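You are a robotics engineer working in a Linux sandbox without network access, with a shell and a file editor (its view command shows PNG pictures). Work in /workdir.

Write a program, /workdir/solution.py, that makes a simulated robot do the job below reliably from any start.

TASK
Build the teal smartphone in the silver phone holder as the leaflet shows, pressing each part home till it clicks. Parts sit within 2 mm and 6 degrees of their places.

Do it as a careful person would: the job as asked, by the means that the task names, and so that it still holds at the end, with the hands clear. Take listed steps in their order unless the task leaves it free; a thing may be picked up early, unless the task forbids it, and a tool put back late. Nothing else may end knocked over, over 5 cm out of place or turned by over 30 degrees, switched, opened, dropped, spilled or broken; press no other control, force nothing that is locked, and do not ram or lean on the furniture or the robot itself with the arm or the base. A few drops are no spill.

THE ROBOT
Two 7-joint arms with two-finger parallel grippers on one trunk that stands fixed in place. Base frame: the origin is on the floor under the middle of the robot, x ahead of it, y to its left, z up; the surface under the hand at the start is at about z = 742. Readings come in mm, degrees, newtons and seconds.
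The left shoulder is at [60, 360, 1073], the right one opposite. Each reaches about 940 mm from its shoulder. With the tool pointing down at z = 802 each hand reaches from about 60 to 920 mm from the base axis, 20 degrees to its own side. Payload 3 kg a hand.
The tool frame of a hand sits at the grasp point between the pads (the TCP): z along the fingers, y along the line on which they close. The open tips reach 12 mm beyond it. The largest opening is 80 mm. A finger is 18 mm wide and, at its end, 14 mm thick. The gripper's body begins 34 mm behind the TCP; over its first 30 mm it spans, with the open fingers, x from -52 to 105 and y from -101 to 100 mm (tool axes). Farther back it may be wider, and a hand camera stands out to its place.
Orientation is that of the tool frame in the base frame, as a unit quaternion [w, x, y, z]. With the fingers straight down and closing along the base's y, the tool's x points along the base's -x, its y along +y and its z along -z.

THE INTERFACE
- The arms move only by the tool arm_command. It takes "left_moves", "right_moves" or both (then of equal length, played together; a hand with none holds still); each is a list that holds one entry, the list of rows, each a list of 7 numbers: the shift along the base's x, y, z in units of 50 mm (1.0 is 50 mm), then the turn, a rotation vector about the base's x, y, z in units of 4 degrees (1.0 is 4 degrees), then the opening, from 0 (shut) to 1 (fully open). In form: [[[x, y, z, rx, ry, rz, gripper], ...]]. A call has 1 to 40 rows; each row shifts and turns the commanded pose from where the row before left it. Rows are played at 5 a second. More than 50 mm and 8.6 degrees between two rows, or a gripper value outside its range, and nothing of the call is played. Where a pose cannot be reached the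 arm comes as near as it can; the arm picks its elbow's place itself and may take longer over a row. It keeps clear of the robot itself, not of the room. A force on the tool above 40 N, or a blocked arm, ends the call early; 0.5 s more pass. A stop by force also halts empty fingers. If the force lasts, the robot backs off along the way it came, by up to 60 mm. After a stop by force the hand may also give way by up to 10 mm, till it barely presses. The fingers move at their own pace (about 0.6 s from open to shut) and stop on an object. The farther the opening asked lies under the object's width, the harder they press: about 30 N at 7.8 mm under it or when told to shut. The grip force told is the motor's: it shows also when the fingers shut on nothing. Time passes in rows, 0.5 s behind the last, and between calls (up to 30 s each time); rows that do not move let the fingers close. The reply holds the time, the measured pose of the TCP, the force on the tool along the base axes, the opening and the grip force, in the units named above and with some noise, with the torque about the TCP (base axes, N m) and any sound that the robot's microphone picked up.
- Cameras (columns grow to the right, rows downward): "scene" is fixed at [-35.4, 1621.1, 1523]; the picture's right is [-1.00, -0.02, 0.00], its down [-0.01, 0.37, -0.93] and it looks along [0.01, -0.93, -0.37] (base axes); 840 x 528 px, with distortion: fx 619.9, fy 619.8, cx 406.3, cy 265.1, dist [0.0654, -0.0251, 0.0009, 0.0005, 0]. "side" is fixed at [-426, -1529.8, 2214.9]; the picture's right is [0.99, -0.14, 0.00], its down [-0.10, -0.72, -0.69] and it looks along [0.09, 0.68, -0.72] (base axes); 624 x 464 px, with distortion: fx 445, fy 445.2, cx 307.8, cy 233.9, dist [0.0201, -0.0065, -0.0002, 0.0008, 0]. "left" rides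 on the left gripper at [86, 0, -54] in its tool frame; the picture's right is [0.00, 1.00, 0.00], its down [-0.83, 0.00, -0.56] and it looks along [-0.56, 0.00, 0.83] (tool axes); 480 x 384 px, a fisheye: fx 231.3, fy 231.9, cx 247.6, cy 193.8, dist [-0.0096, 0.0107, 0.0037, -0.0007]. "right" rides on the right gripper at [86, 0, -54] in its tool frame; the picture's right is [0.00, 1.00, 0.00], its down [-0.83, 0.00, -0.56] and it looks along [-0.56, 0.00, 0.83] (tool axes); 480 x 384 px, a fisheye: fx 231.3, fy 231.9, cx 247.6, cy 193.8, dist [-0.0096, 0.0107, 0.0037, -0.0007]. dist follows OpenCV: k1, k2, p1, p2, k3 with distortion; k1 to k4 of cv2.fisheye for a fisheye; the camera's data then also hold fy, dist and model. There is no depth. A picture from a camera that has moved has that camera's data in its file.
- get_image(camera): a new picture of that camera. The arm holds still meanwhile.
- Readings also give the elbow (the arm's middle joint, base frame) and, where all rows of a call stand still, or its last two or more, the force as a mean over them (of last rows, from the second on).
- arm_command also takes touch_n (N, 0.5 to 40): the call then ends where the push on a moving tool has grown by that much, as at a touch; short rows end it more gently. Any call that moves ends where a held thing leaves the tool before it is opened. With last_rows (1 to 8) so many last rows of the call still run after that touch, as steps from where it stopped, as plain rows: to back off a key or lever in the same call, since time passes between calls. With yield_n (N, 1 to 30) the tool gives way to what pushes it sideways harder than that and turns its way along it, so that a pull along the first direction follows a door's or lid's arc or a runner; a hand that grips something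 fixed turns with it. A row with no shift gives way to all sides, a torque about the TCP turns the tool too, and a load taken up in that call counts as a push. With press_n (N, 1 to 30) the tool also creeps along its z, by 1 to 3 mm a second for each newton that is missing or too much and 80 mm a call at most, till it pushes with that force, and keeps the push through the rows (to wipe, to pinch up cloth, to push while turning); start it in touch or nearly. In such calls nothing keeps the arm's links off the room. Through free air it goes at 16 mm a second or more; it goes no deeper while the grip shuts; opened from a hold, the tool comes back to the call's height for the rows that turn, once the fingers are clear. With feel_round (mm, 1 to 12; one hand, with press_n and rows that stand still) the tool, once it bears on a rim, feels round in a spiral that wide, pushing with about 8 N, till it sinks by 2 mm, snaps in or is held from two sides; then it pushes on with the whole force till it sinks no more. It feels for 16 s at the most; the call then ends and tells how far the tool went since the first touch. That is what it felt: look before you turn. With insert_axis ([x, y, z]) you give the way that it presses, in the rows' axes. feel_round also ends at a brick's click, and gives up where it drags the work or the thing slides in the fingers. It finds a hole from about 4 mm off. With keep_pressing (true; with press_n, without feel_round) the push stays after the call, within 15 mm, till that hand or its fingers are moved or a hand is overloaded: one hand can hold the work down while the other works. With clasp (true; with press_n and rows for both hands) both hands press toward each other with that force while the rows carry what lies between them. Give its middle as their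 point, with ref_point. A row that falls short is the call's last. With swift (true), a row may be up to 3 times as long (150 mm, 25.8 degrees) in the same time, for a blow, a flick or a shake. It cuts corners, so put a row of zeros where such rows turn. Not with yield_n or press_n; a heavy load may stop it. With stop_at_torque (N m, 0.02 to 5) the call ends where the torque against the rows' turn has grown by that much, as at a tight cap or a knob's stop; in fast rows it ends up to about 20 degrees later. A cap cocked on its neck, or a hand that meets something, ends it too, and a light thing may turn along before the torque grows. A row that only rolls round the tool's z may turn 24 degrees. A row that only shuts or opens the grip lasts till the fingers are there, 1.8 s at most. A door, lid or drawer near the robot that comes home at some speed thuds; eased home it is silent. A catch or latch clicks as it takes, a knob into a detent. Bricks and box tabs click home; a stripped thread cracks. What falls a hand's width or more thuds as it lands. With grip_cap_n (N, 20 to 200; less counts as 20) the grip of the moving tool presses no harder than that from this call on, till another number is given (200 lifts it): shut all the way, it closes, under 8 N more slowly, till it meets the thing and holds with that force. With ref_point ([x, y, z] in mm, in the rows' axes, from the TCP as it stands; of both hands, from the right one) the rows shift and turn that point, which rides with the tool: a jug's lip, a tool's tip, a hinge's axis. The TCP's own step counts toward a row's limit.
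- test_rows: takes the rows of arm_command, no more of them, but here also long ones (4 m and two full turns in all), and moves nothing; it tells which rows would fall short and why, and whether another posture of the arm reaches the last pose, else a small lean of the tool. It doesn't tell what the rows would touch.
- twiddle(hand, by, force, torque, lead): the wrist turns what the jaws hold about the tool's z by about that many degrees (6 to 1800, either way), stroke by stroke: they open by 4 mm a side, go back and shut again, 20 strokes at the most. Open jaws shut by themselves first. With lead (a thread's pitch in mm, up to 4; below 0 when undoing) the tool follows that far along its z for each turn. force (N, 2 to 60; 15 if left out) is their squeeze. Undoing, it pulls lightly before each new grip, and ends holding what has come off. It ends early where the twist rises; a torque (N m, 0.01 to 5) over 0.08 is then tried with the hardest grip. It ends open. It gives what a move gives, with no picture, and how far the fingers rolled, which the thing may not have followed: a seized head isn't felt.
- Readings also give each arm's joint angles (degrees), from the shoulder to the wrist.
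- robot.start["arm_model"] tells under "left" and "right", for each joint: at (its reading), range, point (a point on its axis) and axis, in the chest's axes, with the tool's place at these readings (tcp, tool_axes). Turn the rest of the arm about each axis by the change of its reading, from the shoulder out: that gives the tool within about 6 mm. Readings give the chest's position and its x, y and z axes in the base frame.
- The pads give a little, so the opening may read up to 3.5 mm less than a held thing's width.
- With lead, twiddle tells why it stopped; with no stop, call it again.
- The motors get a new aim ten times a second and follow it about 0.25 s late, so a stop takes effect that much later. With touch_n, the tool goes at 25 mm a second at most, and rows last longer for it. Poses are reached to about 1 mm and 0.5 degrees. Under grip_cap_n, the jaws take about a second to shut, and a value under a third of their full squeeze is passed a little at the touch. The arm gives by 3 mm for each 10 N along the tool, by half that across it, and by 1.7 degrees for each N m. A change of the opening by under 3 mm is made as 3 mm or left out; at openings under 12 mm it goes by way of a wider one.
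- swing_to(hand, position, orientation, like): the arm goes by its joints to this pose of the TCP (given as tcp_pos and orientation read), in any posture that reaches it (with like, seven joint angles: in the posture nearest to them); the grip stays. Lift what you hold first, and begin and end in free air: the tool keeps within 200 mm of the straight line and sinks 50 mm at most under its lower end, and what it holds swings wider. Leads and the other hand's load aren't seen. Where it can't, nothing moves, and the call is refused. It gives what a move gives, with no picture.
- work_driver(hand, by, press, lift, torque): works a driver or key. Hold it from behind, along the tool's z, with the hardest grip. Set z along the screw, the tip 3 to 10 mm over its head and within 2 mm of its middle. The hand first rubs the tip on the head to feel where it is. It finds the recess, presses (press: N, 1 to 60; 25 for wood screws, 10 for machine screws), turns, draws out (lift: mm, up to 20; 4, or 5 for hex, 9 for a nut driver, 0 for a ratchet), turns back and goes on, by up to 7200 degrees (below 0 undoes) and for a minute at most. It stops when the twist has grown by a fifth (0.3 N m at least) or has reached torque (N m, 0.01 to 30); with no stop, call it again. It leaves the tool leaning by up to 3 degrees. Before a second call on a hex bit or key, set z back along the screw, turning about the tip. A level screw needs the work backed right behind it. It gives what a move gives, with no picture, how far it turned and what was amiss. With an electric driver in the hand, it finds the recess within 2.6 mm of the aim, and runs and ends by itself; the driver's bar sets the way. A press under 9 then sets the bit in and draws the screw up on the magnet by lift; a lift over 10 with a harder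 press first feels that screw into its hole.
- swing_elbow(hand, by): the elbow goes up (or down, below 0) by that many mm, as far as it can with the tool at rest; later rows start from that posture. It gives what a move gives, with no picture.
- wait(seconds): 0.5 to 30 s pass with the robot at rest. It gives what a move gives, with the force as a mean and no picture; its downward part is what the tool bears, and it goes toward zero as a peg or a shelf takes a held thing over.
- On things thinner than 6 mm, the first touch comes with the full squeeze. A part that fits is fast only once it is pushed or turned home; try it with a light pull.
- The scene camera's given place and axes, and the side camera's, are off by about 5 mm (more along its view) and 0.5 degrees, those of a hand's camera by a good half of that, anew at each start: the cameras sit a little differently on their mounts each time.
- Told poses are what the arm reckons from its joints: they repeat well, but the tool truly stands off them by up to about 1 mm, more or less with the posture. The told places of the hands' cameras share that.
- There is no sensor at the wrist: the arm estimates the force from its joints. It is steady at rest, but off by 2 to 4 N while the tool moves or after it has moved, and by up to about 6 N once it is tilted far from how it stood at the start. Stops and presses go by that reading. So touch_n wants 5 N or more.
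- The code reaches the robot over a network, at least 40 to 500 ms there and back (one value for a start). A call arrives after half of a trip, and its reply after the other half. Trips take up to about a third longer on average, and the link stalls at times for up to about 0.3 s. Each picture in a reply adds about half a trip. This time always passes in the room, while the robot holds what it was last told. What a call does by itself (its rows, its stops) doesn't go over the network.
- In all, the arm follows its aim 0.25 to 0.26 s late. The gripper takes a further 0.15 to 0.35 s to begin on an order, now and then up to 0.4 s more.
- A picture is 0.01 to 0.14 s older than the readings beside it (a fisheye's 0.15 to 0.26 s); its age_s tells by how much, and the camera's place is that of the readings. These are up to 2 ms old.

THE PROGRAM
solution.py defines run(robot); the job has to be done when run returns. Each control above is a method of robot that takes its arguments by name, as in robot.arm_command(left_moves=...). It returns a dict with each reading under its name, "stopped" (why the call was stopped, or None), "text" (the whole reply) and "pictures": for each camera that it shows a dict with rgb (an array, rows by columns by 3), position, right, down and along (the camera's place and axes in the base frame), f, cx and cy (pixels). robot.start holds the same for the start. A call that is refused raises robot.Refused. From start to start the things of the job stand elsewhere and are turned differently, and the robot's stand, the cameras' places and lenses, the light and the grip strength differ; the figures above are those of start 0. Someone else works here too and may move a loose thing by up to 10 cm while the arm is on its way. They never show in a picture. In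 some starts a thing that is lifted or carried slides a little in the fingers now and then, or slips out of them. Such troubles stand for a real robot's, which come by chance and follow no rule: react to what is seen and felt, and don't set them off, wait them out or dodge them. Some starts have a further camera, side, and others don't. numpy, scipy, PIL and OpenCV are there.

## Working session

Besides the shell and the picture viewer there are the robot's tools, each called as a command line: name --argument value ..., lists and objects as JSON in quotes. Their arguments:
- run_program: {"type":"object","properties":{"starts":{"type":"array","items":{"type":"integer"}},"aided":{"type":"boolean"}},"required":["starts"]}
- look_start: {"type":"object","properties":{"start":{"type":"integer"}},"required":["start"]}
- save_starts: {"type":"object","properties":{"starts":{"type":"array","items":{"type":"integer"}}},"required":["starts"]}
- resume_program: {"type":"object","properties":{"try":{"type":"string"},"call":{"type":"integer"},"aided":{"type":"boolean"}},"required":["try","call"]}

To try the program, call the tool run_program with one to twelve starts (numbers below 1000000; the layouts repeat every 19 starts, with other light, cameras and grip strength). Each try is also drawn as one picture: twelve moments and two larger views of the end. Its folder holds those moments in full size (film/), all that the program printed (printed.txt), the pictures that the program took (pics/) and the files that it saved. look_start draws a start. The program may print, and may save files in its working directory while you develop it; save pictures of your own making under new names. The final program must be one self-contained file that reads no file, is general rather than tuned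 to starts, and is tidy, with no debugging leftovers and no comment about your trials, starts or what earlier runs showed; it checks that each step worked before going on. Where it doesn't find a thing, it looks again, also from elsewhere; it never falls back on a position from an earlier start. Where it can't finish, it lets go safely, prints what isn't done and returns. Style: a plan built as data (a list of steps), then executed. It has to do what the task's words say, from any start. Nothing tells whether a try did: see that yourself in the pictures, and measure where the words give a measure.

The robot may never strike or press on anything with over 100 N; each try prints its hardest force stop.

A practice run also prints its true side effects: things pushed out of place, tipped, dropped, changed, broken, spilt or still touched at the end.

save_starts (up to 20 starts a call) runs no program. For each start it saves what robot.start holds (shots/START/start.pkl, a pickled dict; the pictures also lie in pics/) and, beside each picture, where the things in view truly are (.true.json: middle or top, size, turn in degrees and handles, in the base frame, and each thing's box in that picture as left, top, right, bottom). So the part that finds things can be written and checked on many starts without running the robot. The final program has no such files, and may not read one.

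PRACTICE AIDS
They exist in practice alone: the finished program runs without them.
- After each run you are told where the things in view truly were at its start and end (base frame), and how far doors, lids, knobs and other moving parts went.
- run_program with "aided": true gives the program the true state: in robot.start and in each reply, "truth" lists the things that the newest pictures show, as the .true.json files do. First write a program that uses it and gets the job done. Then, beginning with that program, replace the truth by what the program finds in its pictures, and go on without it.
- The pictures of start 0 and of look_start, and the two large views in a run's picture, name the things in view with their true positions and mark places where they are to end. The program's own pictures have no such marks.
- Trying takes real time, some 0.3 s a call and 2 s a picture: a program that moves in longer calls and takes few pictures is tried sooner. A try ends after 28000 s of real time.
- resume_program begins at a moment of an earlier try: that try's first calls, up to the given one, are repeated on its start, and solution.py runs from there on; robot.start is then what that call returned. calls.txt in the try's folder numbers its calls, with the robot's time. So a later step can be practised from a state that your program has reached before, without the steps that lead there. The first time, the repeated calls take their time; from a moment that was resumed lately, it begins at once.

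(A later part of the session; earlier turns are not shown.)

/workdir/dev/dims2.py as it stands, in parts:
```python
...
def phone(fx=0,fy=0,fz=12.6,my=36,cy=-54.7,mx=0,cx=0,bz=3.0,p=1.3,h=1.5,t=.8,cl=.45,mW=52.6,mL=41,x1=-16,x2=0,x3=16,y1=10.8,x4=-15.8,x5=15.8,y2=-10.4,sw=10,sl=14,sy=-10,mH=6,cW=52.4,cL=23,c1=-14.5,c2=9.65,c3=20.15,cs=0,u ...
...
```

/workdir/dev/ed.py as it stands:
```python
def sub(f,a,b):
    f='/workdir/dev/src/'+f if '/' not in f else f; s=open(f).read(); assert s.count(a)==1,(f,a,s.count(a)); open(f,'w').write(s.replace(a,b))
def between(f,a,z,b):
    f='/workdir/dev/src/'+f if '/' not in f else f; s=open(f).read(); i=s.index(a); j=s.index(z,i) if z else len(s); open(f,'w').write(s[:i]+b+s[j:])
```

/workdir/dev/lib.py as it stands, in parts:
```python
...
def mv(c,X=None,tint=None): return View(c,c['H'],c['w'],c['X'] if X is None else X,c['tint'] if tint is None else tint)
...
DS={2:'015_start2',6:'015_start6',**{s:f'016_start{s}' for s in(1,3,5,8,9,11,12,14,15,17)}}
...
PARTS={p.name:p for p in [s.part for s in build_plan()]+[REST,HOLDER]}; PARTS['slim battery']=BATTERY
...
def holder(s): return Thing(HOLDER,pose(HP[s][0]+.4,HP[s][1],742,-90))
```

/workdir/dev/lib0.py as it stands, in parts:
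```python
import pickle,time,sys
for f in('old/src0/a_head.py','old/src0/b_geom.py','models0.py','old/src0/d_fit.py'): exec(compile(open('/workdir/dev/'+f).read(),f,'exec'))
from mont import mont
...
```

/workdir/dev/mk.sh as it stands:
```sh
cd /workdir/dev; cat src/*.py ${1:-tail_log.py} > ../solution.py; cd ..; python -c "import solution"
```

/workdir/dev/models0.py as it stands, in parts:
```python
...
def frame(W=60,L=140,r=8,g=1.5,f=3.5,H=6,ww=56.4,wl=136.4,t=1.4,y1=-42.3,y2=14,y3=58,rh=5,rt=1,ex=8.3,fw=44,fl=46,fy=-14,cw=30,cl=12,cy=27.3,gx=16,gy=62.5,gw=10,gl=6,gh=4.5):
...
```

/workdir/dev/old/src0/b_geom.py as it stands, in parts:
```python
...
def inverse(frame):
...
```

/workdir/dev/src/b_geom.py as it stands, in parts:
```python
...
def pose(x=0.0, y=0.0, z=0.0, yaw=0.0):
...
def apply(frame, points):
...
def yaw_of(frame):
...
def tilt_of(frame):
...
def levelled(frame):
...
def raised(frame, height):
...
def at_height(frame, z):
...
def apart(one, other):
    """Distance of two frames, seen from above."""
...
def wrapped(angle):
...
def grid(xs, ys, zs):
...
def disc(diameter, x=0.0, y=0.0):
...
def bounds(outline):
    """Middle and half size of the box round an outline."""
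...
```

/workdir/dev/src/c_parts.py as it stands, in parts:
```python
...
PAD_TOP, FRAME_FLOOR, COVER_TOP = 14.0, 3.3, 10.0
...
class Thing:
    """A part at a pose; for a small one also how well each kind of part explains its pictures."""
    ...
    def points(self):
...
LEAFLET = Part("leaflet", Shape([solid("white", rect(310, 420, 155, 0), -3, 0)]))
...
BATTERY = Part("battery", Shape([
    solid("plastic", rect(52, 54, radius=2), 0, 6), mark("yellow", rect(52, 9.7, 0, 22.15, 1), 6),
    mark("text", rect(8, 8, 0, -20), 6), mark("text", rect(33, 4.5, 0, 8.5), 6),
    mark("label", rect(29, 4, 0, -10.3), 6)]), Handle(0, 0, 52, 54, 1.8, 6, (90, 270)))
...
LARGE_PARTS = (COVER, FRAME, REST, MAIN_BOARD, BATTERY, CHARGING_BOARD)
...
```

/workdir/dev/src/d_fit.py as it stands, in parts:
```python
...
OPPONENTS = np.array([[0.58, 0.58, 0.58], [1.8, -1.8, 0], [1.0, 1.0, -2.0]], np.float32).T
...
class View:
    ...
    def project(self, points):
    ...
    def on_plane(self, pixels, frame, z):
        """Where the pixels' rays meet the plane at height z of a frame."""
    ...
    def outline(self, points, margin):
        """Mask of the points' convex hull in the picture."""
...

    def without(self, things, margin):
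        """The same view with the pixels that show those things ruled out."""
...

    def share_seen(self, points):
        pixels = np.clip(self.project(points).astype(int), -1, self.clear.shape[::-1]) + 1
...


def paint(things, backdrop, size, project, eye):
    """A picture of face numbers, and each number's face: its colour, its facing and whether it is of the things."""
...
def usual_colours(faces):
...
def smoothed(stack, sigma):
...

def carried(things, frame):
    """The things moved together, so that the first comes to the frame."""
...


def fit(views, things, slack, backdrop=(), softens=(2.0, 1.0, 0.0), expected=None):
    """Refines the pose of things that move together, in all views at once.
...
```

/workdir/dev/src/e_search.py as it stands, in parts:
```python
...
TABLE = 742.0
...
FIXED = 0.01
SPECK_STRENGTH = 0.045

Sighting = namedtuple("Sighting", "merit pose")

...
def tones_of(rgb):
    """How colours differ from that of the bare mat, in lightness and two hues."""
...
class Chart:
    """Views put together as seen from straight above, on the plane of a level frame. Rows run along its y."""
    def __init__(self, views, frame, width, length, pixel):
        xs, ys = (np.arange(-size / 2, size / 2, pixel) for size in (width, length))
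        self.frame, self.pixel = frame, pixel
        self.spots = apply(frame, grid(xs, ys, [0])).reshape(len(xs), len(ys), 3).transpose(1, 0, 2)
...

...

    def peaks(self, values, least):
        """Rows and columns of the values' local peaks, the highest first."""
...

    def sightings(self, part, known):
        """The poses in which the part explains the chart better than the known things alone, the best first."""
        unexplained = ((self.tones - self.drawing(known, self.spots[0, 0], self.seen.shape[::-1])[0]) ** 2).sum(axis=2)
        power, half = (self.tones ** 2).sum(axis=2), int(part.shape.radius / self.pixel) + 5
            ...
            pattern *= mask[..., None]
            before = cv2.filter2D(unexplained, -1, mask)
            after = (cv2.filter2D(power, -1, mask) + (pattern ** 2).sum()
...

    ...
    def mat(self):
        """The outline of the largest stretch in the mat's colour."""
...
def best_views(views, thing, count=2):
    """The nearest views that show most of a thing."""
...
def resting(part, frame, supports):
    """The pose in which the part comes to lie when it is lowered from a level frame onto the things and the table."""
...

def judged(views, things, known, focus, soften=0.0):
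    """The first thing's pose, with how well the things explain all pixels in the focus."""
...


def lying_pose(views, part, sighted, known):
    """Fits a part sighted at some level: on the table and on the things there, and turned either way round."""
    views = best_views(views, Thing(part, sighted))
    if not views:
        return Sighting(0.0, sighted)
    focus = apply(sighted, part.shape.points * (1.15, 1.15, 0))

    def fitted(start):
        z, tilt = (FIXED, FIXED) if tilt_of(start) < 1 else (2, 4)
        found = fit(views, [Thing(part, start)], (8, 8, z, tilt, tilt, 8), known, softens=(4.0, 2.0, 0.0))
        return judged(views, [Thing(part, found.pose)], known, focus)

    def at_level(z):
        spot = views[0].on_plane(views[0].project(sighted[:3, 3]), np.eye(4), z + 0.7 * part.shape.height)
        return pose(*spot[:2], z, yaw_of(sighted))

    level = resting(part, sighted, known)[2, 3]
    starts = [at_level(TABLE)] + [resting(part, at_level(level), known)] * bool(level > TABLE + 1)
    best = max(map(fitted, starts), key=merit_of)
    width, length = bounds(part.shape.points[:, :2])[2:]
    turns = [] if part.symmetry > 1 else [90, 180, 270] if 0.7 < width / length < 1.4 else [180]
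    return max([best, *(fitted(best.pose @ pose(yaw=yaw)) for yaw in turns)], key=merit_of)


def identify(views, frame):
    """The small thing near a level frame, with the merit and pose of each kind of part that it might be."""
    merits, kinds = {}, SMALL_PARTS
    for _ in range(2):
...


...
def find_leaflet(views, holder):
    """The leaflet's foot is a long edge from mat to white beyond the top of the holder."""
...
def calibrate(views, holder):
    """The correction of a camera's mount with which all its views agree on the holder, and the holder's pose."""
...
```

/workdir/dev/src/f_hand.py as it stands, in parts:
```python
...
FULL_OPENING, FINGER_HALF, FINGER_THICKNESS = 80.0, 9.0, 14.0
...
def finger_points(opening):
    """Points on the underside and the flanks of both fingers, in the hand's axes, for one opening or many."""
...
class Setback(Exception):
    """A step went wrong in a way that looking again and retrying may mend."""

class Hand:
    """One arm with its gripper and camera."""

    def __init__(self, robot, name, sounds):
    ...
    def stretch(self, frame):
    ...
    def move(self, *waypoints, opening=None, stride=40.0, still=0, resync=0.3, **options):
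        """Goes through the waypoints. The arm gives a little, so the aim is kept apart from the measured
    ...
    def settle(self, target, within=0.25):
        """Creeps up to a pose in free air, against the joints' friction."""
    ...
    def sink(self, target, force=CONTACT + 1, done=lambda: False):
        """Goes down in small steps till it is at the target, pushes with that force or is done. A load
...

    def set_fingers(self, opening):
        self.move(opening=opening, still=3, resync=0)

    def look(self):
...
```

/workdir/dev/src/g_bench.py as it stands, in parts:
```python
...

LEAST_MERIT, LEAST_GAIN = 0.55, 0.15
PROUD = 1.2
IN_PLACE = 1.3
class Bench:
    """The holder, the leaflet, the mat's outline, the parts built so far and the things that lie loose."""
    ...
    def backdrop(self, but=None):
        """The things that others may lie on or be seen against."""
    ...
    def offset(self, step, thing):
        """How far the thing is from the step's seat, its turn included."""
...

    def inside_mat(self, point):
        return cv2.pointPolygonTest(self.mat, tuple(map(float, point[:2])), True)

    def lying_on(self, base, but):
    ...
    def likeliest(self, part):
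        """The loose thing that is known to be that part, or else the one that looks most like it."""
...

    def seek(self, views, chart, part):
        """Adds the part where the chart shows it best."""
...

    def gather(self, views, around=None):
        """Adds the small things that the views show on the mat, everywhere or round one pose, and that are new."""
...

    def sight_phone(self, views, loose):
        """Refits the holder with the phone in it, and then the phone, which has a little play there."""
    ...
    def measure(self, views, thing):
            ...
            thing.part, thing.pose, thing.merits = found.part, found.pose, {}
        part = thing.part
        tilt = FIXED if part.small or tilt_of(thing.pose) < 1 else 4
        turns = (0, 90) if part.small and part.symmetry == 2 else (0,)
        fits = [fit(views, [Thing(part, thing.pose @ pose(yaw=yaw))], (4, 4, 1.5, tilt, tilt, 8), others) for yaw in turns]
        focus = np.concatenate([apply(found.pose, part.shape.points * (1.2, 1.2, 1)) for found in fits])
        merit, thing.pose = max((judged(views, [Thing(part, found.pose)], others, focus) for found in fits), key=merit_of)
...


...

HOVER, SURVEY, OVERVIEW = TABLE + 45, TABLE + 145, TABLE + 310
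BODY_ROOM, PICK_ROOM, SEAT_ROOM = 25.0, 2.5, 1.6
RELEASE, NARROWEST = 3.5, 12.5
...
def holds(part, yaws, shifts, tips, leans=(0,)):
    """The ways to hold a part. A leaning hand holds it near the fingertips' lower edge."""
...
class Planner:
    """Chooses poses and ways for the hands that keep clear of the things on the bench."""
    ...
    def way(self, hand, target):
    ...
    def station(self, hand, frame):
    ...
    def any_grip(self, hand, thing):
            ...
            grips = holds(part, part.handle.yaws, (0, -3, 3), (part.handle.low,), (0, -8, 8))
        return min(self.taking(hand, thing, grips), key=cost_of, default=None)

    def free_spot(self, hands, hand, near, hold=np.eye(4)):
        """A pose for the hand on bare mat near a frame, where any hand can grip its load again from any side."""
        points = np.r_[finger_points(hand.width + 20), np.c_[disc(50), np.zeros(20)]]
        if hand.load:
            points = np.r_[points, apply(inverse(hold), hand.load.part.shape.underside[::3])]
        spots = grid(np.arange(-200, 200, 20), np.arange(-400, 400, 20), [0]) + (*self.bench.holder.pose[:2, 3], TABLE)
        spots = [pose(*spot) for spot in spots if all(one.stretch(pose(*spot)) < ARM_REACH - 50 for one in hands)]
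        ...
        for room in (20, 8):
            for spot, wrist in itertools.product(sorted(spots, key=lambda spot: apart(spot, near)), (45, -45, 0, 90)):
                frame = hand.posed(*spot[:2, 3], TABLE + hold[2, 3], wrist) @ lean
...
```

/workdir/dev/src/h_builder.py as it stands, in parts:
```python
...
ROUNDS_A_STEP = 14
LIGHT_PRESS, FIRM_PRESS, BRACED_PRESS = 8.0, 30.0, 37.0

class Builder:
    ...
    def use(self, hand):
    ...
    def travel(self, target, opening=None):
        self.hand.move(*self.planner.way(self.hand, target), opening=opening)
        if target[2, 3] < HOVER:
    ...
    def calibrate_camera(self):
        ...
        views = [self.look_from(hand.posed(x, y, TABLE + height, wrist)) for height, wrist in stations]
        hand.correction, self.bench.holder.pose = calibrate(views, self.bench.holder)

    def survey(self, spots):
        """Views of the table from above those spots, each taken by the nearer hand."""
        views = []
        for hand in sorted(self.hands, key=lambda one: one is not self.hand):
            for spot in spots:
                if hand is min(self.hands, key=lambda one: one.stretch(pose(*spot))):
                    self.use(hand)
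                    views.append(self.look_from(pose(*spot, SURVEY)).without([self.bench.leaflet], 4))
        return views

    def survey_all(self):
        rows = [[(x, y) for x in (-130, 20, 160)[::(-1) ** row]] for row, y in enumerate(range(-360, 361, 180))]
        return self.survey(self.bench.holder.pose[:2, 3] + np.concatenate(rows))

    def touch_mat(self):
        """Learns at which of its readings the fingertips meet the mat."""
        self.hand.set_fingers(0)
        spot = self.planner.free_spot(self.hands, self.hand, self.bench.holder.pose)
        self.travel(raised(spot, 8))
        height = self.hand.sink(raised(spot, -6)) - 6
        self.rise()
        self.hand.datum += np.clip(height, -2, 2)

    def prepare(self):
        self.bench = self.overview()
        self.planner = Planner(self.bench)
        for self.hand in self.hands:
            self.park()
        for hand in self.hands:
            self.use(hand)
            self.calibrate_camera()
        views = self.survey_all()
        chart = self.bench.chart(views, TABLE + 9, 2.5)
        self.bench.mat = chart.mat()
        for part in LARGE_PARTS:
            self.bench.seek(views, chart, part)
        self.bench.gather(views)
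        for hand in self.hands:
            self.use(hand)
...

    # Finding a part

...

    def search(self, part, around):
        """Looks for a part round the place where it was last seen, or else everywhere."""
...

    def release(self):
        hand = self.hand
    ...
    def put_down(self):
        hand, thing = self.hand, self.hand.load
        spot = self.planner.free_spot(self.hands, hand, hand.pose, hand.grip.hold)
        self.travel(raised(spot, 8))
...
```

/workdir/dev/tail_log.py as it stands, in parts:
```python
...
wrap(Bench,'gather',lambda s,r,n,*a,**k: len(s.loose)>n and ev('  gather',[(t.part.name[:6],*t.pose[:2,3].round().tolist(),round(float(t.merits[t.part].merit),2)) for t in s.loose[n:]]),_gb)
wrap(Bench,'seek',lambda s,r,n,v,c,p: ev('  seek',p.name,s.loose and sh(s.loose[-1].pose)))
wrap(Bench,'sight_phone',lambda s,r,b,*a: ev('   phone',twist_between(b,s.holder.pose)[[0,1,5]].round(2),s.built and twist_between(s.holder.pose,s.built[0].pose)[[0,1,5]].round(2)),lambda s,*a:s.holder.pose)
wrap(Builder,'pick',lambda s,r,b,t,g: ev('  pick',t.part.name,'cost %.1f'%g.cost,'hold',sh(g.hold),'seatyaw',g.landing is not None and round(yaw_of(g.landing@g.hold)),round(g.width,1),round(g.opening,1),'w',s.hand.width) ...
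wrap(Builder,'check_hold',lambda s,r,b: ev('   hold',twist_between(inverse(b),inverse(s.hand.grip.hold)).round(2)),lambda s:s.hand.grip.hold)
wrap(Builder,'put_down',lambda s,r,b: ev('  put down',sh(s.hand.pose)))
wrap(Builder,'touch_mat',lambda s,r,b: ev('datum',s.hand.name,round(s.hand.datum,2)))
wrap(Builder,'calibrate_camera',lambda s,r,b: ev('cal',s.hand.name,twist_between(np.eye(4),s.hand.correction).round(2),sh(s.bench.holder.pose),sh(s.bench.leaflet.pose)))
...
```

```bash
cd /workdir/dev; cat > e_.py <<'EOF'
from ed import *
# views
between('d_fit.py','    def without(self','    def share_seen','''    def painted(self, things):
        return paint(things, (), np.array(self.clear.shape[::-1]), self.project, self.camera[:3, 3])

    def imagined(self, things):
        """The picture that those things alone would give."""
        canvas, faces = self.painted(things)
        return smoothed(usual_colours(faces)[canvas], 0.8)

    def without(self, things, margin):
        """The same view with the pixels that show those things ruled out."""
        view = copy.copy(self)
        view.clear = self.clear & (cv2.dilate(self.painted(things)[0], np.ones((2 * margin + 1,) * 2)) == 0)
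        return view

''')
sub('d_fit.py','def carried(things','''def slide(before, after, thing):
    """By how many rows of pixels a held thing has moved between two views of the same hand."""
    rows, columns = np.nonzero(before.outline(thing.points(), 0) & before.clear)
    shifts, costs = np.arange(-12, 13), []
    for shift in shifts:
        moved = after.rgb[np.clip(rows + shift, 0, len(after.rgb) - 1), columns]
        change = np.log((moved + 20) / (before.rgb[rows, columns] + 20))
        costs.append(np.abs((change - np.median(change)) @ OPPONENTS).mean())
    return abs(shifts[np.argmin(costs)])


def carried(things''')
between('e_search.py','        self.frame, self.pixel = frame, pixel','    def peaks','''        self.views, self.frame, self.pixel = views, frame, pixel
        self.spots = apply(frame, grid(xs, ys, [0])).reshape(len(xs), len(ys), 3).transpose(1, 0, 2)
        self.maps, self.weights = [], []
        for view in views:
            self.maps.append(np.ascontiguousarray(view.project(self.spots), np.float32))
            clear = cv2.remap(view.clear.astype(np.float32), self.maps[-1], None, cv2.INTER_LINEAR) > 0.99
            self.weights.append(clear * (150 ** 2 / ((self.spots - view.camera[:3, 3]) ** 2).sum(axis=2)) ** 6)
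        self.seen = sum(self.weights) > 0
        self.tones = self.merged(view.rgb for view in views)

    def merged(self, pictures):
        """The chart's tones from one picture for each view. The nearest camera counts most."""
        total = sum(cv2.remap(smoothed(rgb, 0.3 * (self.pixel - 1)), pixels, None, cv2.INTER_LINEAR) * weight[..., None]
                    for rgb, pixels, weight in zip(pictures, self.maps, self.weights))
        return tones_of(total / np.maximum(sum(self.weights), 1e-30)[..., None]) * self.seen[..., None]

    def pattern(self, part, yaw):
        """The tones that a part would have on the chart, and where it would cover it."""
        fine, size = 3, 2 * int(part.shape.radius / self.pixel) + 11
        canvas, faces = paint([Thing(part, pose(yaw=yaw))], (), np.full(2, size * fine),
                              lambda points: (points @ self.frame[:3, :2] / self.pixel + size / 2) * fine - 0.5, np.array([0, 0, 1e6]))
        rgb = cv2.resize(usual_colours(faces)[canvas], (size, size), interpolation=cv2.INTER_AREA)
        mask = (canvas[1::fine, 1::fine] > 0).astype(np.float32)
        return tones_of(smoothed(rgb, 0.8)) * mask[..., None], mask

''')
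between('e_search.py','        unexplained = ((self.tones','            before = cv2','''        unexplained = ((self.tones - self.merged(view.imagined(known) for view in self.views)) ** 2).sum(axis=2)
        power, yaws, scores = (self.tones ** 2).sum(axis=2), np.arange(0, 360 / part.symmetry, 6), []
        for yaw in yaws:
            pattern, mask = self.pattern(part, yaw)
''')
EOF
python e_.py; ls -t t1*.py t2*.py | head -20; head -40 t20.py
```

```text
t25.py
t24.py
t23.py
t21.py
t22.py
t20.py
t19.py
t18.py
t17.py
t15.py
t16.py
t11.py
t14.py
t13.py
t12.py
t10.py
t2.py
t1.py
from lib import *
T=pickle.load(open('truth.pkl','rb'))
print([ [t['foot_top_z'][0] for t in T[s] if t['name']=='phone frame'] for s in range(19)])
for s in range(19):
    S=pickle.load(open(f'/workdir/shots/{s}/start.pkl','rb')); print(s,S['chest position'],S['left_tcp_pos'],S['right_tcp_pos'],np.round(S['left_orientation'],2),np.round(S['right_orientation'],2))
```

```bash
cd /workdir/dev; cat > e_.py <<'EOF'
from ed import *
between('e_search.py','def lying_pose','def identify','''def lying_pose(views, part, sighted, known):
    """Fits a part sighted at some level: on the table and on the things there, and turned either way round.
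    The merit is nil where the known things alone explain the pictures as well."""
    views = best_views(views, Thing(part, sighted))
    if not views:
        return Sighting(0.0, sighted)

    def at_level(z):
        spot = views[0].on_plane(views[0].project(sighted[:3, 3]), np.eye(4), z + 0.7 * part.shape.height)
        return pose(*spot[:2], z, yaw_of(sighted))

    def fitted(start):
        z, tilt = FIXED if start[2, 3] < TABLE + 0.5 else 2, FIXED if part.small or tilt_of(start) < 1 else 4
        found = fit(views, [Thing(part, start)], (8, 8, z, tilt, tilt, 8), known, softens=(4.0, 2.0, 0.0)[part.small:])
        return judged(views, [Thing(part, found.pose)], known, focus)

    level = resting(part, sighted, known)[2, 3]
    starts = [at_level(TABLE)] + [resting(part, at_level(level), known)] * bool(level > TABLE + 1)
    focus = np.concatenate([surroundings(part, start) for start in starts])
    best = max(map(fitted, starts), key=merit_of)
    width, length = bounds(part.shape.points[:, :2])[2:]
    turns = [] if part.symmetry > 1 else [90, 180, 270] if 0.7 < width / length < 1.4 else [180]
    best = max([best, *(fitted(best.pose @ pose(yaw=yaw)) for yaw in turns)], key=merit_of)
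    return best if best.merit > judged(views, known, (), focus).merit + LEAST_GAIN else Sighting(0.0, sighted)


''')
sub('e_search.py','def judged(','''def surroundings(part, frame):
    """Points that span a little more than the part at that pose."""
    return apply(frame, part.shape.points * (1.2, 1.2, 1))


def judged(''')
sub('e_search.py','SPECK_STRENGTH = 0.045\n','SPECK_STRENGTH = 0.045\nLEAST_MERIT, LEAST_GAIN = 0.55, 0.15\n')
sub('g_bench.py','LEAST_MERIT, LEAST_GAIN = 0.55, 0.15\n','')
sub('g_bench.py','apply(found.pose, part.shape.points * (1.2, 1.2, 1)) for','surroundings(part, found.pose) for')
between('g_bench.py','    def seek(','    def gather','''    def seek(self, chart, part):
        """Adds the part where the chart shows it best, on the mat or on other things."""
        known = self.things() if part.small else self.backdrop()
        sightings = [sighting for sighting in chart.sightings(part, known) if self.inside_mat(sighting.pose[:3, 3]) > -30]
        found = [(lying_pose(chart.views, part, sighting.pose, known), sighting) for sighting in sightings[:2 + 2 * part.small]]
        found = [Sighting(lying.merit + 3 * sighting.merit, lying.pose) for lying, sighting in found if lying.merit > 0]
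        if found:
            self.loose.append(Thing(part, max(found, key=merit_of).pose))

''')
sub('g_bench.py','    def inside_mat(self','''    def build(self, step):
        """Notes that the step's part is home."""
        seat = self.seat(step)
        self.loose = [thing for thing in self.loose if thing.part is not step.part or apart(thing.pose, seat) > 5]
        self.built.append(Thing(step.part, seat))

    def inside_mat(self''')
between('g_bench.py','        part = thing.part\n        if part.small:\n            grips = holds','        return min(self.taking(hand, thing, grips), key','''        part, handle = thing.part, thing.part.handle
        shifts = np.linspace(-1, 1, 5) * max(6, 0.35 * handle.length)
        tips = np.arange(0.4 if part.small else handle.low, handle.top - 1.4, 1.3)
        if part.small:
            grips = holds(part, range(0, 360, 15), shifts, tips[:1] if thing.pose[2, 3] == TABLE else tips, np.arange(-24, 25, 8))
        else:
            grips = [grip for grip in holds(part, range(0, 360, 90), shifts, tips, (0, -8, 8)) if grip.width < FULL_OPENING - 8]
''')
sub('f_hand.py','''    def set_fingers(self, opening):
        self.move(opening=opening, still=3, resync=0)''','''    def set_fingers(self, opening, still=3):
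        self.move(opening=opening, still=still, resync=0)''')
sub('f_hand.py','''

class Hand:''','''

class DeadEnd(Exception):
    """The job cannot go on."""


class Hand:''')
sub('h_builder.py','LIGHT_PRESS, FIRM_PRESS, BRACED_PRESS = 8.0, 30.0, 37.0','LIGHT_PRESS, FIRM_PRESS = 8.0, 29.0\nSLIDE_PIXELS = 2')
sub('h_builder.py','self.hand.move(*self.planner.way(self.hand, target), opening=opening)','self.hand.move(*self.planner.way(self.hand, target), opening=opening, stride=20 if self.hand.load else 40)')
between('h_builder.py','        hand.correction, self.bench.holder.pose = calibrate','    # Finding a part','''        correction, self.bench.holder.pose = calibrate(views, self.bench.holder)
        hand.correction = hand.correction @ correction

    def calibrate_height(self):
        """Learns at which of its readings the fingertips meet the holder's pad."""
        pad = raised(self.bench.holder.pose, PAD_TOP)
        pad = min((pad @ pose(yaw=yaw) for yaw in (0, 180)), key=self.hand.strain)
        self.travel(raised(pad, 8), 0)
        height = self.hand.sink(raised(pad, -6)) - 6
        self.rise()
        self.hand.datum += np.clip(height, -2, 2)

    def survey(self, spots, height):
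        """Views of the table from above those spots, each taken by the nearer hand."""
        views = []
        for hand in sorted(self.hands, key=lambda one: one is not self.hand):
            for spot in spots:
                if hand is min(self.hands, key=lambda one: one.stretch(pose(*spot))):
                    self.use(hand)
                    views.append(self.look_from(pose(*spot, height)).without([self.bench.leaflet], 4))
        return views

    def survey_all(self, shift=(0, 0)):
        rows = [[(x, y) for x in (-130, 20, 160)[::(-1) ** row]] for row, y in enumerate(range(-360, 361, 180))]
        return self.survey(self.bench.holder.pose[:2, 3] + shift + np.concatenate(rows), SURVEY)

    def prepare(self):
        self.bench = self.overview()
        self.planner = Planner(self.bench)
        for self.hand in self.hands:
            self.park()
        for hand in self.hands:
            self.use(hand)
            self.calibrate_camera()
            self.calibrate_height()
        chart = self.bench.chart(self.survey_all(), TABLE + 9, 2.5)
        self.bench.mat = chart.mat()
        for part in LARGE_PARTS:
            self.bench.seek(chart, part)
        self.bench.gather(chart.views)

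''')
between('h_builder.py','    def search(self','    def release','''    def search_round(self, part, frame):
        """Looks for a part in the neighbourhood of a frame, on the mat and on other things."""
        views = self.survey(frame[:2, 3] + [(-10, -60), (100, -60), (100, 60), (-10, 60)], CLOSE_SURVEY)
        if part.small:
            self.bench.gather(views)
            self.bench.seek(Chart(views, pose(*frame[:2, 3], TABLE + 20), 260, 260, 1.0), part)
        else:
            self.bench.seek(self.bench.chart(views, TABLE + 9, 2.5), part)

    def search_all(self, part, shift):
        """Looks for a part on the whole mat and on the phone."""
        views = self.survey_all(shift)
        if not part.small:
            self.bench.seek(self.bench.chart(views, TABLE + 9, 2.5), part)
            return
        self.bench.gather(views)
        if not self.bench.likeliest(part):
            self.search_round(part, pose(*shift / 2) @ self.bench.holder.pose)

    def locate(self, step):
        """The step's part as it lies now, measured from close by."""
        shifts = [np.array([-45, -70]), np.array([45, 70])]
        for attempt in range(14):
            thing = self.bench.likeliest(step.part)
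            if thing is None and not shifts:
                break
            if thing is None:
                self.search_all(step.part, shifts.pop())
            elif self.examine(thing, step if thing.part is step.part else None):
                if thing.part is step.part:
                    return thing
            elif attempt < 3:
                self.search_round(step.part, thing.pose)
        raise DeadEnd(f"the {step.part.name} was not found")

    # Handling a part

    def grasp(self, thing, grip):
        hand, target = self.hand, thing.pose @ grip.hold
        above = raised(target, thing.part.handle.top - grip.hold[2, 3] + 2.5)
        self.travel(raised(above, 3), grip.opening)
        hand.settle(above)
        if thing.pose[2, 3] == TABLE:
            tips = apply(target, finger_points(grip.opening))[:, 2].min() - TABLE
            excess = hand.sink(raised(target, -tips - 4)) - 4
            if excess > 2.2:
                raise Setback("a finger landed on something")
            hand.settle(raised(target, excess))
        elif hand.sink(target) > 1:
            raise Setback("a finger landed on something")
        hand.set_fingers(0)
        if not -3.5 - grip.play < hand.width - grip.width < 0.8:
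            hand.set_fingers(grip.opening)
            raise Setback("the fingers did not close on it squarely")
        hand.load, hand.grip = thing, grip

''')
between('h_builder.py','    def release',None,'''    def release(self, target):
        """Lowers the load till the hand is at the target or meets something, and lets go."""
        hand = self.hand
        try:
            hand.sink(target)
        finally:
            hand.load.pose = hand.pose @ inverse(hand.grip.hold)
            hand.load = None
            hand.set_fingers(max(hand.grip.width + RELEASE, NARROWEST))
        self.rise()

    def put_down(self):
        hand, thing = self.hand, self.hand.load
        spot = self.planner.free_spot(self.hands, hand, hand.pose, hand.grip.hold)
        self.travel(raised(spot, 8))
        self.release(raised(spot, -4))
        thing.pose = at_height(levelled(thing.pose), TABLE)

    def set_aside(self, thing):
        grip = self.planner.any_grip(self.hand, thing)
        if grip is None:
            raise Setback(f"there is no way to grip the {thing.part.name}")
        self.grasp(thing, grip)
        self.rise()
        self.put_down()

    def lay(self, step):
        """Carries the load to its seat, unless it slides in the fingers on the way, and lets go of it there."""
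        def held():
            return Thing(step.part, hand.pose @ inverse(hand.grip.hold))

        def target():
            return raised(self.bench.seat(step), PROUD * step.snaps) @ hand.grip.landing @ hand.grip.hold @ pose(y=-aside)

        hand = self.hand
        before, taken = hand.look(), held()
        seen = fit([before], [taken], (1.5, 1.5, FIXED, FIXED, FIXED, FIXED), self.bench.backdrop(hand.load), (1.0, 0.0)).pose
        aside = 0.7 * np.clip((seen - taken.pose)[:3, 3] @ hand.pose[:3, 1], -1.2, 1.2)
        self.rise()
        beside = [at_height(target(), HOVER) @ pose(y=side * 60 * (not step.part.small)) for side in (-1, 1)]
        self.travel(self.planner.station(hand, min(beside, key=hand.stretch)))
        after = hand.look()
        if slide(before, after, Thing(step.part, seen)) > SLIDE_PIXELS:
            raise Setback("it slid in the fingers")
        self.bench.sight_phone([after], held())
        self.travel(raised(target(), 9))
        hand.settle(raised(target(), 5), 0.15)
        self.release(target())

    def snaps(self):
        return self.sounds["snap"] - self.sounds["pop"]

    def press(self, step, thing):
        """Presses the part down on its seat. Tells whether it went home."""
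        hand, before = self.hand, self.snaps()
        target, opening = self.planner.press_pose(hand, step, thing)
        self.travel(raised(target, 7), opening)
        hand.settle(raised(target, 3.5), 0.5)
        height = hand.sink(raised(target, -3), FIRM_PRESS if step.snaps else LIGHT_PRESS, lambda: self.snaps() > before) - 3
        self.rise()
        return self.snaps() > before if step.snaps else height < 1

    def free_hand(self):
        """After a setback: puts down what the hand still holds, or looks for what it has lost."""
        hand, load = self.hand, self.hand and self.hand.load
        if load:
            hand.set_fingers(0, still=8)
            hand.load = load if hand.width > 2 else None
        if hand and hand.pose[2, 3] < HOVER - 2:
            self.rise()
        if load and hand.load:
            self.put_down()
        elif load:
            self.bench.loose.remove(load)
            self.search_round(load.part, hand.pose)

    def advance(self, step, may_press):
        """Does the next thing that the step needs. Tells whether the part is home, or None if it was only moved."""
        bench, thing = self.bench, self.locate(step)
        if may_press and bench.offset(step, thing) < IN_PLACE:
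            return self.press(step, thing)
        obstacles = bench.lying_on(thing, None) + bench.lying_on(bench.holder, thing)
        if obstacles:
            if self.examine(obstacles[0]):
                self.set_aside(obstacles[0])
            return None
        lies_flat = tilt_of(thing.pose) < 4 and bench.inside_mat(thing.pose[:3, 3]) > 8
        grip = self.planner.seating_grip(self.hand, thing, step) if lies_flat else None
        if grip is None:
            self.set_aside(thing)
        else:
            self.grasp(thing, grip)
            self.lay(step)
        return None

    def do(self, step):
        before, home = self.snaps(), None
        for _ in range(ROUNDS_A_STEP):
            try:
                self.free_hand()
                home = self.advance(step, may_press=home is None)
            except Setback as setback:
                print(f"{step.part.name}: {setback}; trying again")
            if home or self.snaps() > before:
                self.bench.build(step)
                return
        raise DeadEnd(f"the {step.part.name} did not go home")

    def finish(self):
        self.free_hand()
        self.park()


def insist(action, tries=3):
    for _ in range(tries):
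        try:
            return action()
        except Setback as setback:
            print(f"{setback}; trying again")
    raise DeadEnd(f"could not {action.__name__}")


def run(robot):
    builder, steps = Builder(robot), build_plan()
    try:
        try:
            insist(builder.prepare)
            while steps:
                builder.do(steps[0])
                steps.pop(0)
        finally:
            insist(builder.finish)
    except (DeadEnd, robot.Refused) as trouble:
        print(f"Giving up: {trouble}")
    print("Not fitted: " + ", ".join(step.part.name for step in steps) if steps else "The phone is built.")
''')
sub('g_bench.py','HOVER, SURVEY, OVERVIEW = TABLE + 45, TABLE + 145, TABLE + 310','HOVER, CLOSE_SURVEY, SURVEY, OVERVIEW = TABLE + 45, TABLE + 100, TABLE + 145, TABLE + 310')
sub('g_bench.py','def free_spot(self, hands, hand, near, hold=np.eye(4)):','def free_spot(self, hands, hand, near, hold):')
sub('g_bench.py','''        points = np.r_[finger_points(hand.width + 20), np.c_[disc(50), np.zeros(20)]]
        if hand.load:
            points = np.r_[points, apply(inverse(hold), hand.load.part.shape.underside[::3])]
''','''        points = np.r_[finger_points(hand.width + 20), np.c_[disc(50), np.zeros(20)],
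                       apply(inverse(hold), hand.load.part.shape.underside[::3])]
''')
sub('g_bench.py','''    def free_spot(self, hands, hand, near, hold):
        """A pose for the hand on bare mat near a frame, where any hand can grip its load again from any side."""
''','''    def free_spot(self, hands, hand):
        """A pose for the hand on bare mat nearby, where any hand can grip its load again from any side."""
        hold = hand.grip.hold
''')
sub('g_bench.py','apart(spot, near)','apart(spot, hand.pose)')
sub('h_builder.py','self.planner.free_spot(self.hands, hand, hand.pose, hand.grip.hold)','self.planner.free_spot(self.hands, hand)')
# logging
sub('./tail_log.py',"wrap(Bench,'seek',lambda s,r,n,v,c,p: ev('  seek',p.name,s.loose and sh(s.loose[-1].pose)))","wrap(Bench,'seek',lambda s,r,n,c,p: ev('  seek',p.name,len(s.loose)>n and sh(s.loose[-1].pose),[(t['centre'][:2],t['foot_top_z'][0],t['yaw'],t['tilt']) for t in LOG[-1]['truth'] or [] if t['name'].endswith(p.name)]),lambda s,*a:len(s.loose))")
sub('./tail_log.py',"wrap(Builder,'pick',","wrap(Builder,'grasp',")
sub('./tail_log.py'," or (EXTRA and s.hand.look() and None))",")")
between('./tail_log.py',"wrap(Builder,'check_hold'","wrap(Builder,'put_down'","""_slide=slide
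def slide(*a):
    r=_slide(*a)
    if r: ev('  slide',r)
    return r
wrap(Builder,'lay',lambda *a:None); wrap(Hand,'settle',lambda *a:None); wrap(Hand,'set_fingers',lambda *a,**k:None)
""")
sub('./tail_log.py',"wrap(Builder,'touch_mat'","wrap(Builder,'calibrate_height'")
EOF
python e_.py; cat > t26.py <<'EOF'
from lib import *
from t23 import load2
T=pickle.load(open('truth.pkl','rb'))
PARTS['battery']=BATTERY
for s in DS:
    L=load(s); tags=Counter(c['tag'] for c in L); 
    if s==2: print(tags)
    break
EOF
python t26.py; cat t19.py | head -40
```

```text
Counter({'survey': 15, 'cal': 12, 'over': 4, 'main board': 2, 'earpiece': 2, 'slim battery': 2, 'charging board': 2, 'processor shield': 2, 'main camera': 2, 'wide camera': 2, 'zoom camera': 2, 'vibration unit': 2, 'headphone port': 2, 'fingerprint reader': 2, 'radio shield': 2})
from lib import *
T=pickle.load(open('truth.pkl','rb')); ims=[]
for s in range(19):
    im=np.full((300,400,3),255,np.uint8); P=lambda p:np.round(np.c_[(450-p[:,1])*.38,(1000-p[:,0])*.38]).astype(np.int32)
    for t in T[s]:
        w,l=t['size'][:2]; o=apply(pose(*t['centre'][:2],0,t['yaw']),np.c_[rect(w,l),np.zeros(4)])
        col=(0,0,255) if t.get('tilt',0)>2 and t['name']!='leaflet' else (255,0,0) if t['name'] in PARTS else (150,150,150)
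        cv2.polylines(im,[P(o)],True,col,1)
        if t['name'] in PARTS and max(w,l)>30: cv2.putText(im,t['name'][:2]+t['name'].split()[-1][:1],tuple(P(o.mean(0)[None])[0]),0,.35,(0,120,0))
    for y in(-360,360): cv2.circle(im,tuple(P(np.array([[60,y]]))[0]),int(775*.38),(0,160,255),1)
    cv2.putText(im,str(s),(3,14),0,.5,(0,0,0)); cv2.rectangle(im,(0,0),(399,299),(0,0,0)); ims.append(im)
mont(ims,'/workdir/v/a.png',4,1)
```

```bash
cd /workdir/dev; cat > t26.py <<'EOF'
from lib import *
T=pickle.load(open('truth.pkl','rb'))
PARTS['battery']=BATTERY
_j=judged; G=[]
def lp(*a):
    r=_lp(*a); G.append(round(r.merit,2)); return r
import lib
_lp=lib.lying_pose; lib.lying_pose=lp
for s in list(DS)[int(sys.argv[1])::2]:
    L=load(s); t0=time.time(); h=holder(s)
    lf=Thing(LEAFLET,find_leaflet([mv(c) for c in L if c['tag']=='over'],h).pose)
    b=Bench(h,lf); views=[mv(c).without([lf],4) for c in L if c['tag']=='survey']
    ch=b.chart(views,TABLE+9,2.5); b.mat=ch.mat(); out=[]
    for p in LARGE_PARTS:
        n=len(b.loose); G.clear(); b.seek(ch,p)
        tr=[t for t in T[s] if t['name'].endswith(p.name)]
        if len(b.loose)==n: out.append(p.name[:4]+' NONE'); continue
        P=b.loose[-1].pose
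        out.append('%s %s %s'%(p.name[:4],tr and '%.0f/%.0f'%(np.hypot(*(P[:2,3]-tr[0]['centre'][:2])),wrapped(yaw_of(P)-tr[0]['yaw'])),G))
    print(s,' | '.join(out),'%.0fs'%(time.time()-t0),flush=True)
EOF
python t26.py 0 > /tmp/a0 2>&1 & python t26.py 1; wait; cat /tmp/a0
```

```text
Traceback (most recent call last):
  File "/workdir/dev/t26.py", line 15, in <module>
    n=len(b.loose); G.clear(); b.seek(ch,p)
                               ~~~~~~^^^^^^
  File "/workdir/dev/src/g_bench.py", line 63, in seek
    found = [(lying_pose(chart.views, part, sighting.pose, known), sighting) for sighting in sightings[:2 + 2 * part.small]]
              ~~~~~~~~~~^^^^^^^^^^^^^^^^^^^^^^^^^^^^^^^^^^^^^^^^^
  File "/workdir/dev/t26.py", line 6, in lp
    r=_lp(*a); G.append(round(r.merit,2)); return r
  File "/workdir/dev/src/e_search.py", line 139, in lying_pose
    best = max(map(fitted, starts), key=merit_of)
  File "/workdir/dev/src/e_search.py", line 133, in fitted
    found = fit(views, [Thing(part, start)], (8, 8, z, tilt, tilt, 8), known, softens=(4.0, 2.0, 0.0)[part.small:])
                                                                                      ~~~~~~~~~~~~~~~^^^^^^^^^^^^^
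TypeError: slice indices must be integers or None or have an __index__ methodTraceback (most recent call last):
  File "/workdir/dev/t26.py", line 15, in <module>
    n=len(b.loose); G.clear(); b.seek(ch,p)
                               ~~~~~~^^^^^^
  File "/workdir/dev/src/g_bench.py", line 63, in seek
    found = [(lying_pose(chart.views, part, sighting.pose, known), sighting) for sighting in sightings[:2 + 2 * part.small]]
              ~~~~~~~~~~^^^^^^^^^^^^^^^^^^^^^^^^^^^^^^^^^^^^^^^^^
  File "/workdir/dev/t26.py", line 6, in lp
    r=_lp(*a); G.append(round(r.merit,2)); return r
  File "/workdir/dev/src/e_search.py", line 139, in lying_pose
    best = max(map(fitted, starts), key=merit_of)
  File "/workdir/dev/src/e_search.py", line 133, in fitted
    found = fit(views, [Thing(part, start)], (8, 8, z, tilt, tilt, 8), known, softens=(4.0, 2.0, 0.0)[part.small:])
                                                                                      ~~~~~~~~~~~~~~~^^^^^^^^^^^^^
TypeError: slice indices must be integers or None or have an __index__ method
```

```bash
cd /workdir/dev; python - <<'EOF'
from ed import *
sub('e_search.py',"softens=(4.0, 2.0, 0.0)[part.small:])","(1.5, 0.0) if part.small else (4.0, 2.0, 0.0))")
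sub('g_bench.py',"sightings[:2 + 2 * part.small]","sightings[:4 if part.small else 2]")
EOF
python t26.py 0 > /tmp/a0 2>&1 & python t26.py 1; wait; cat /tmp/a0
```

```text
6 back 1/-0 [1.6] | phon 1/-1 [1.58, 0.6] | boar [] [0.32, 0.0] | main 1/-1 [1.45, 0.0] | batt 1/-1 [1.39, 0.0] | char 1/-0 [1.7, 0.0] 25s
3 back 1/0 [1.3] | phon 1/0 [1.44, 0.0] | boar [] [0.47, 0.0] | main 2/-0 [1.38, 0.0] | batt 1/-0 [1.45] | char 1/-0 [1.59, 0.0] 23s
8 back 1/-0 [1.44] | phon 2/0 [1.33, 0.0] | boar [] [0.57, 0.0] | main 2/-1 [1.32, 0.0] | batt 2/-1 [1.33] | char 0/-0 [1.61, 0.0] 22s
11 back 1/0 [1.38, 0.0] | phon 1/0 [1.26, 0.0] | boar [] [0.44, 0.0] | main 2/-0 [1.46, 0.0] | batt 2/0 [1.37] | char 1/1 [1.45, 0.0] 20s
14 back 0/0 [1.46] | phon 2/0 [1.57, 1.5] | boar [] [0.65, 0.0] | main 2/0 [1.36, 0.0] | batt 2/0 [1.38, 0.0] | char 1/-1 [1.43, 0.0] 20s
17 back 1/-1 [0.98, 0.0] | phon 1/-0 [1.44, 0.0] | boar 1/179 [0.2, 0.0] | main 1/-1 [1.09, 0.0] | batt 1/-1 [0.97, 0.0] | char 2/0 [1.44, 0.0] 20s
2 back 1/-0 [1.52] | phon 2/-0 [1.56, 0.0] | boar [] [0.59, 0.45] | main 1/-0 [1.46, 0.0] | batt 1/-0 [1.51, 0.2] | char 1/-0 [1.7, 0.35] 26s
1 back 1/0 [1.52, 0.35] | phon 1/0 [1.52, 0.46] | boar [] [0.38, 0.0] | main 2/-0 [1.3, 0.0] | batt 2/-0 [1.37, 0.0] | char 2/-0 [1.49, 0.0] 22s
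5 back 2/-0 [1.38, 1.29] | phon 1/0 [1.09, 0.0] | boar [] [0.45, 0.0] | main 1/-0 [1.47, 0.0] | batt 2/-0 [1.4, 0.0] | char 1/-0 [1.41, 0.0] 23s
9 back 1/-0 [1.02] | phon 1/-1 [1.34, 0.0] | boar 0/-180 [0.73, 0.0] | main 0/0 [1.52, 0.0] | batt 1/0 [1.56] | char 1/-0 [1.61, 0.0] 21s
12 back 1/-0 [1.22] | phon 2/-1 [0.89, 0.0] | boar [] [0.53, 0.0] | main 1/-1 [0.96, 0.0] | batt 2/-1 [0.79, 0.0] | char 1/-1 [1.13, 0.0] 20s
15 back 2/-0 [1.1] | phon 0/-1 [1.63, 0.0] | boar [] [0.35, 0.0] | main 0/-1 [0.91, 0.0] | batt 1/-0 [0.95, 0.9] | char 1/-1 [1.62, 0.76] 21s
```

```bash
cd /workdir/dev; python - <<'EOF'
from ed import *
sub('e_search.py',"else Sighting(0.0, sighted)\n\n\ndef identify","else best._replace(merit=0.0)\n\n\ndef identify")
sub('g_bench.py',"for lying, sighting in found if lying.merit > 0]","for lying, sighting in found\n                 if lying.merit > 0 or not part.small]")
EOF
cd ..; sh dev/mk.sh; rm -rf runs/00[1-9]_* runs/01[0-4]_*
```

```text
(no output)
```

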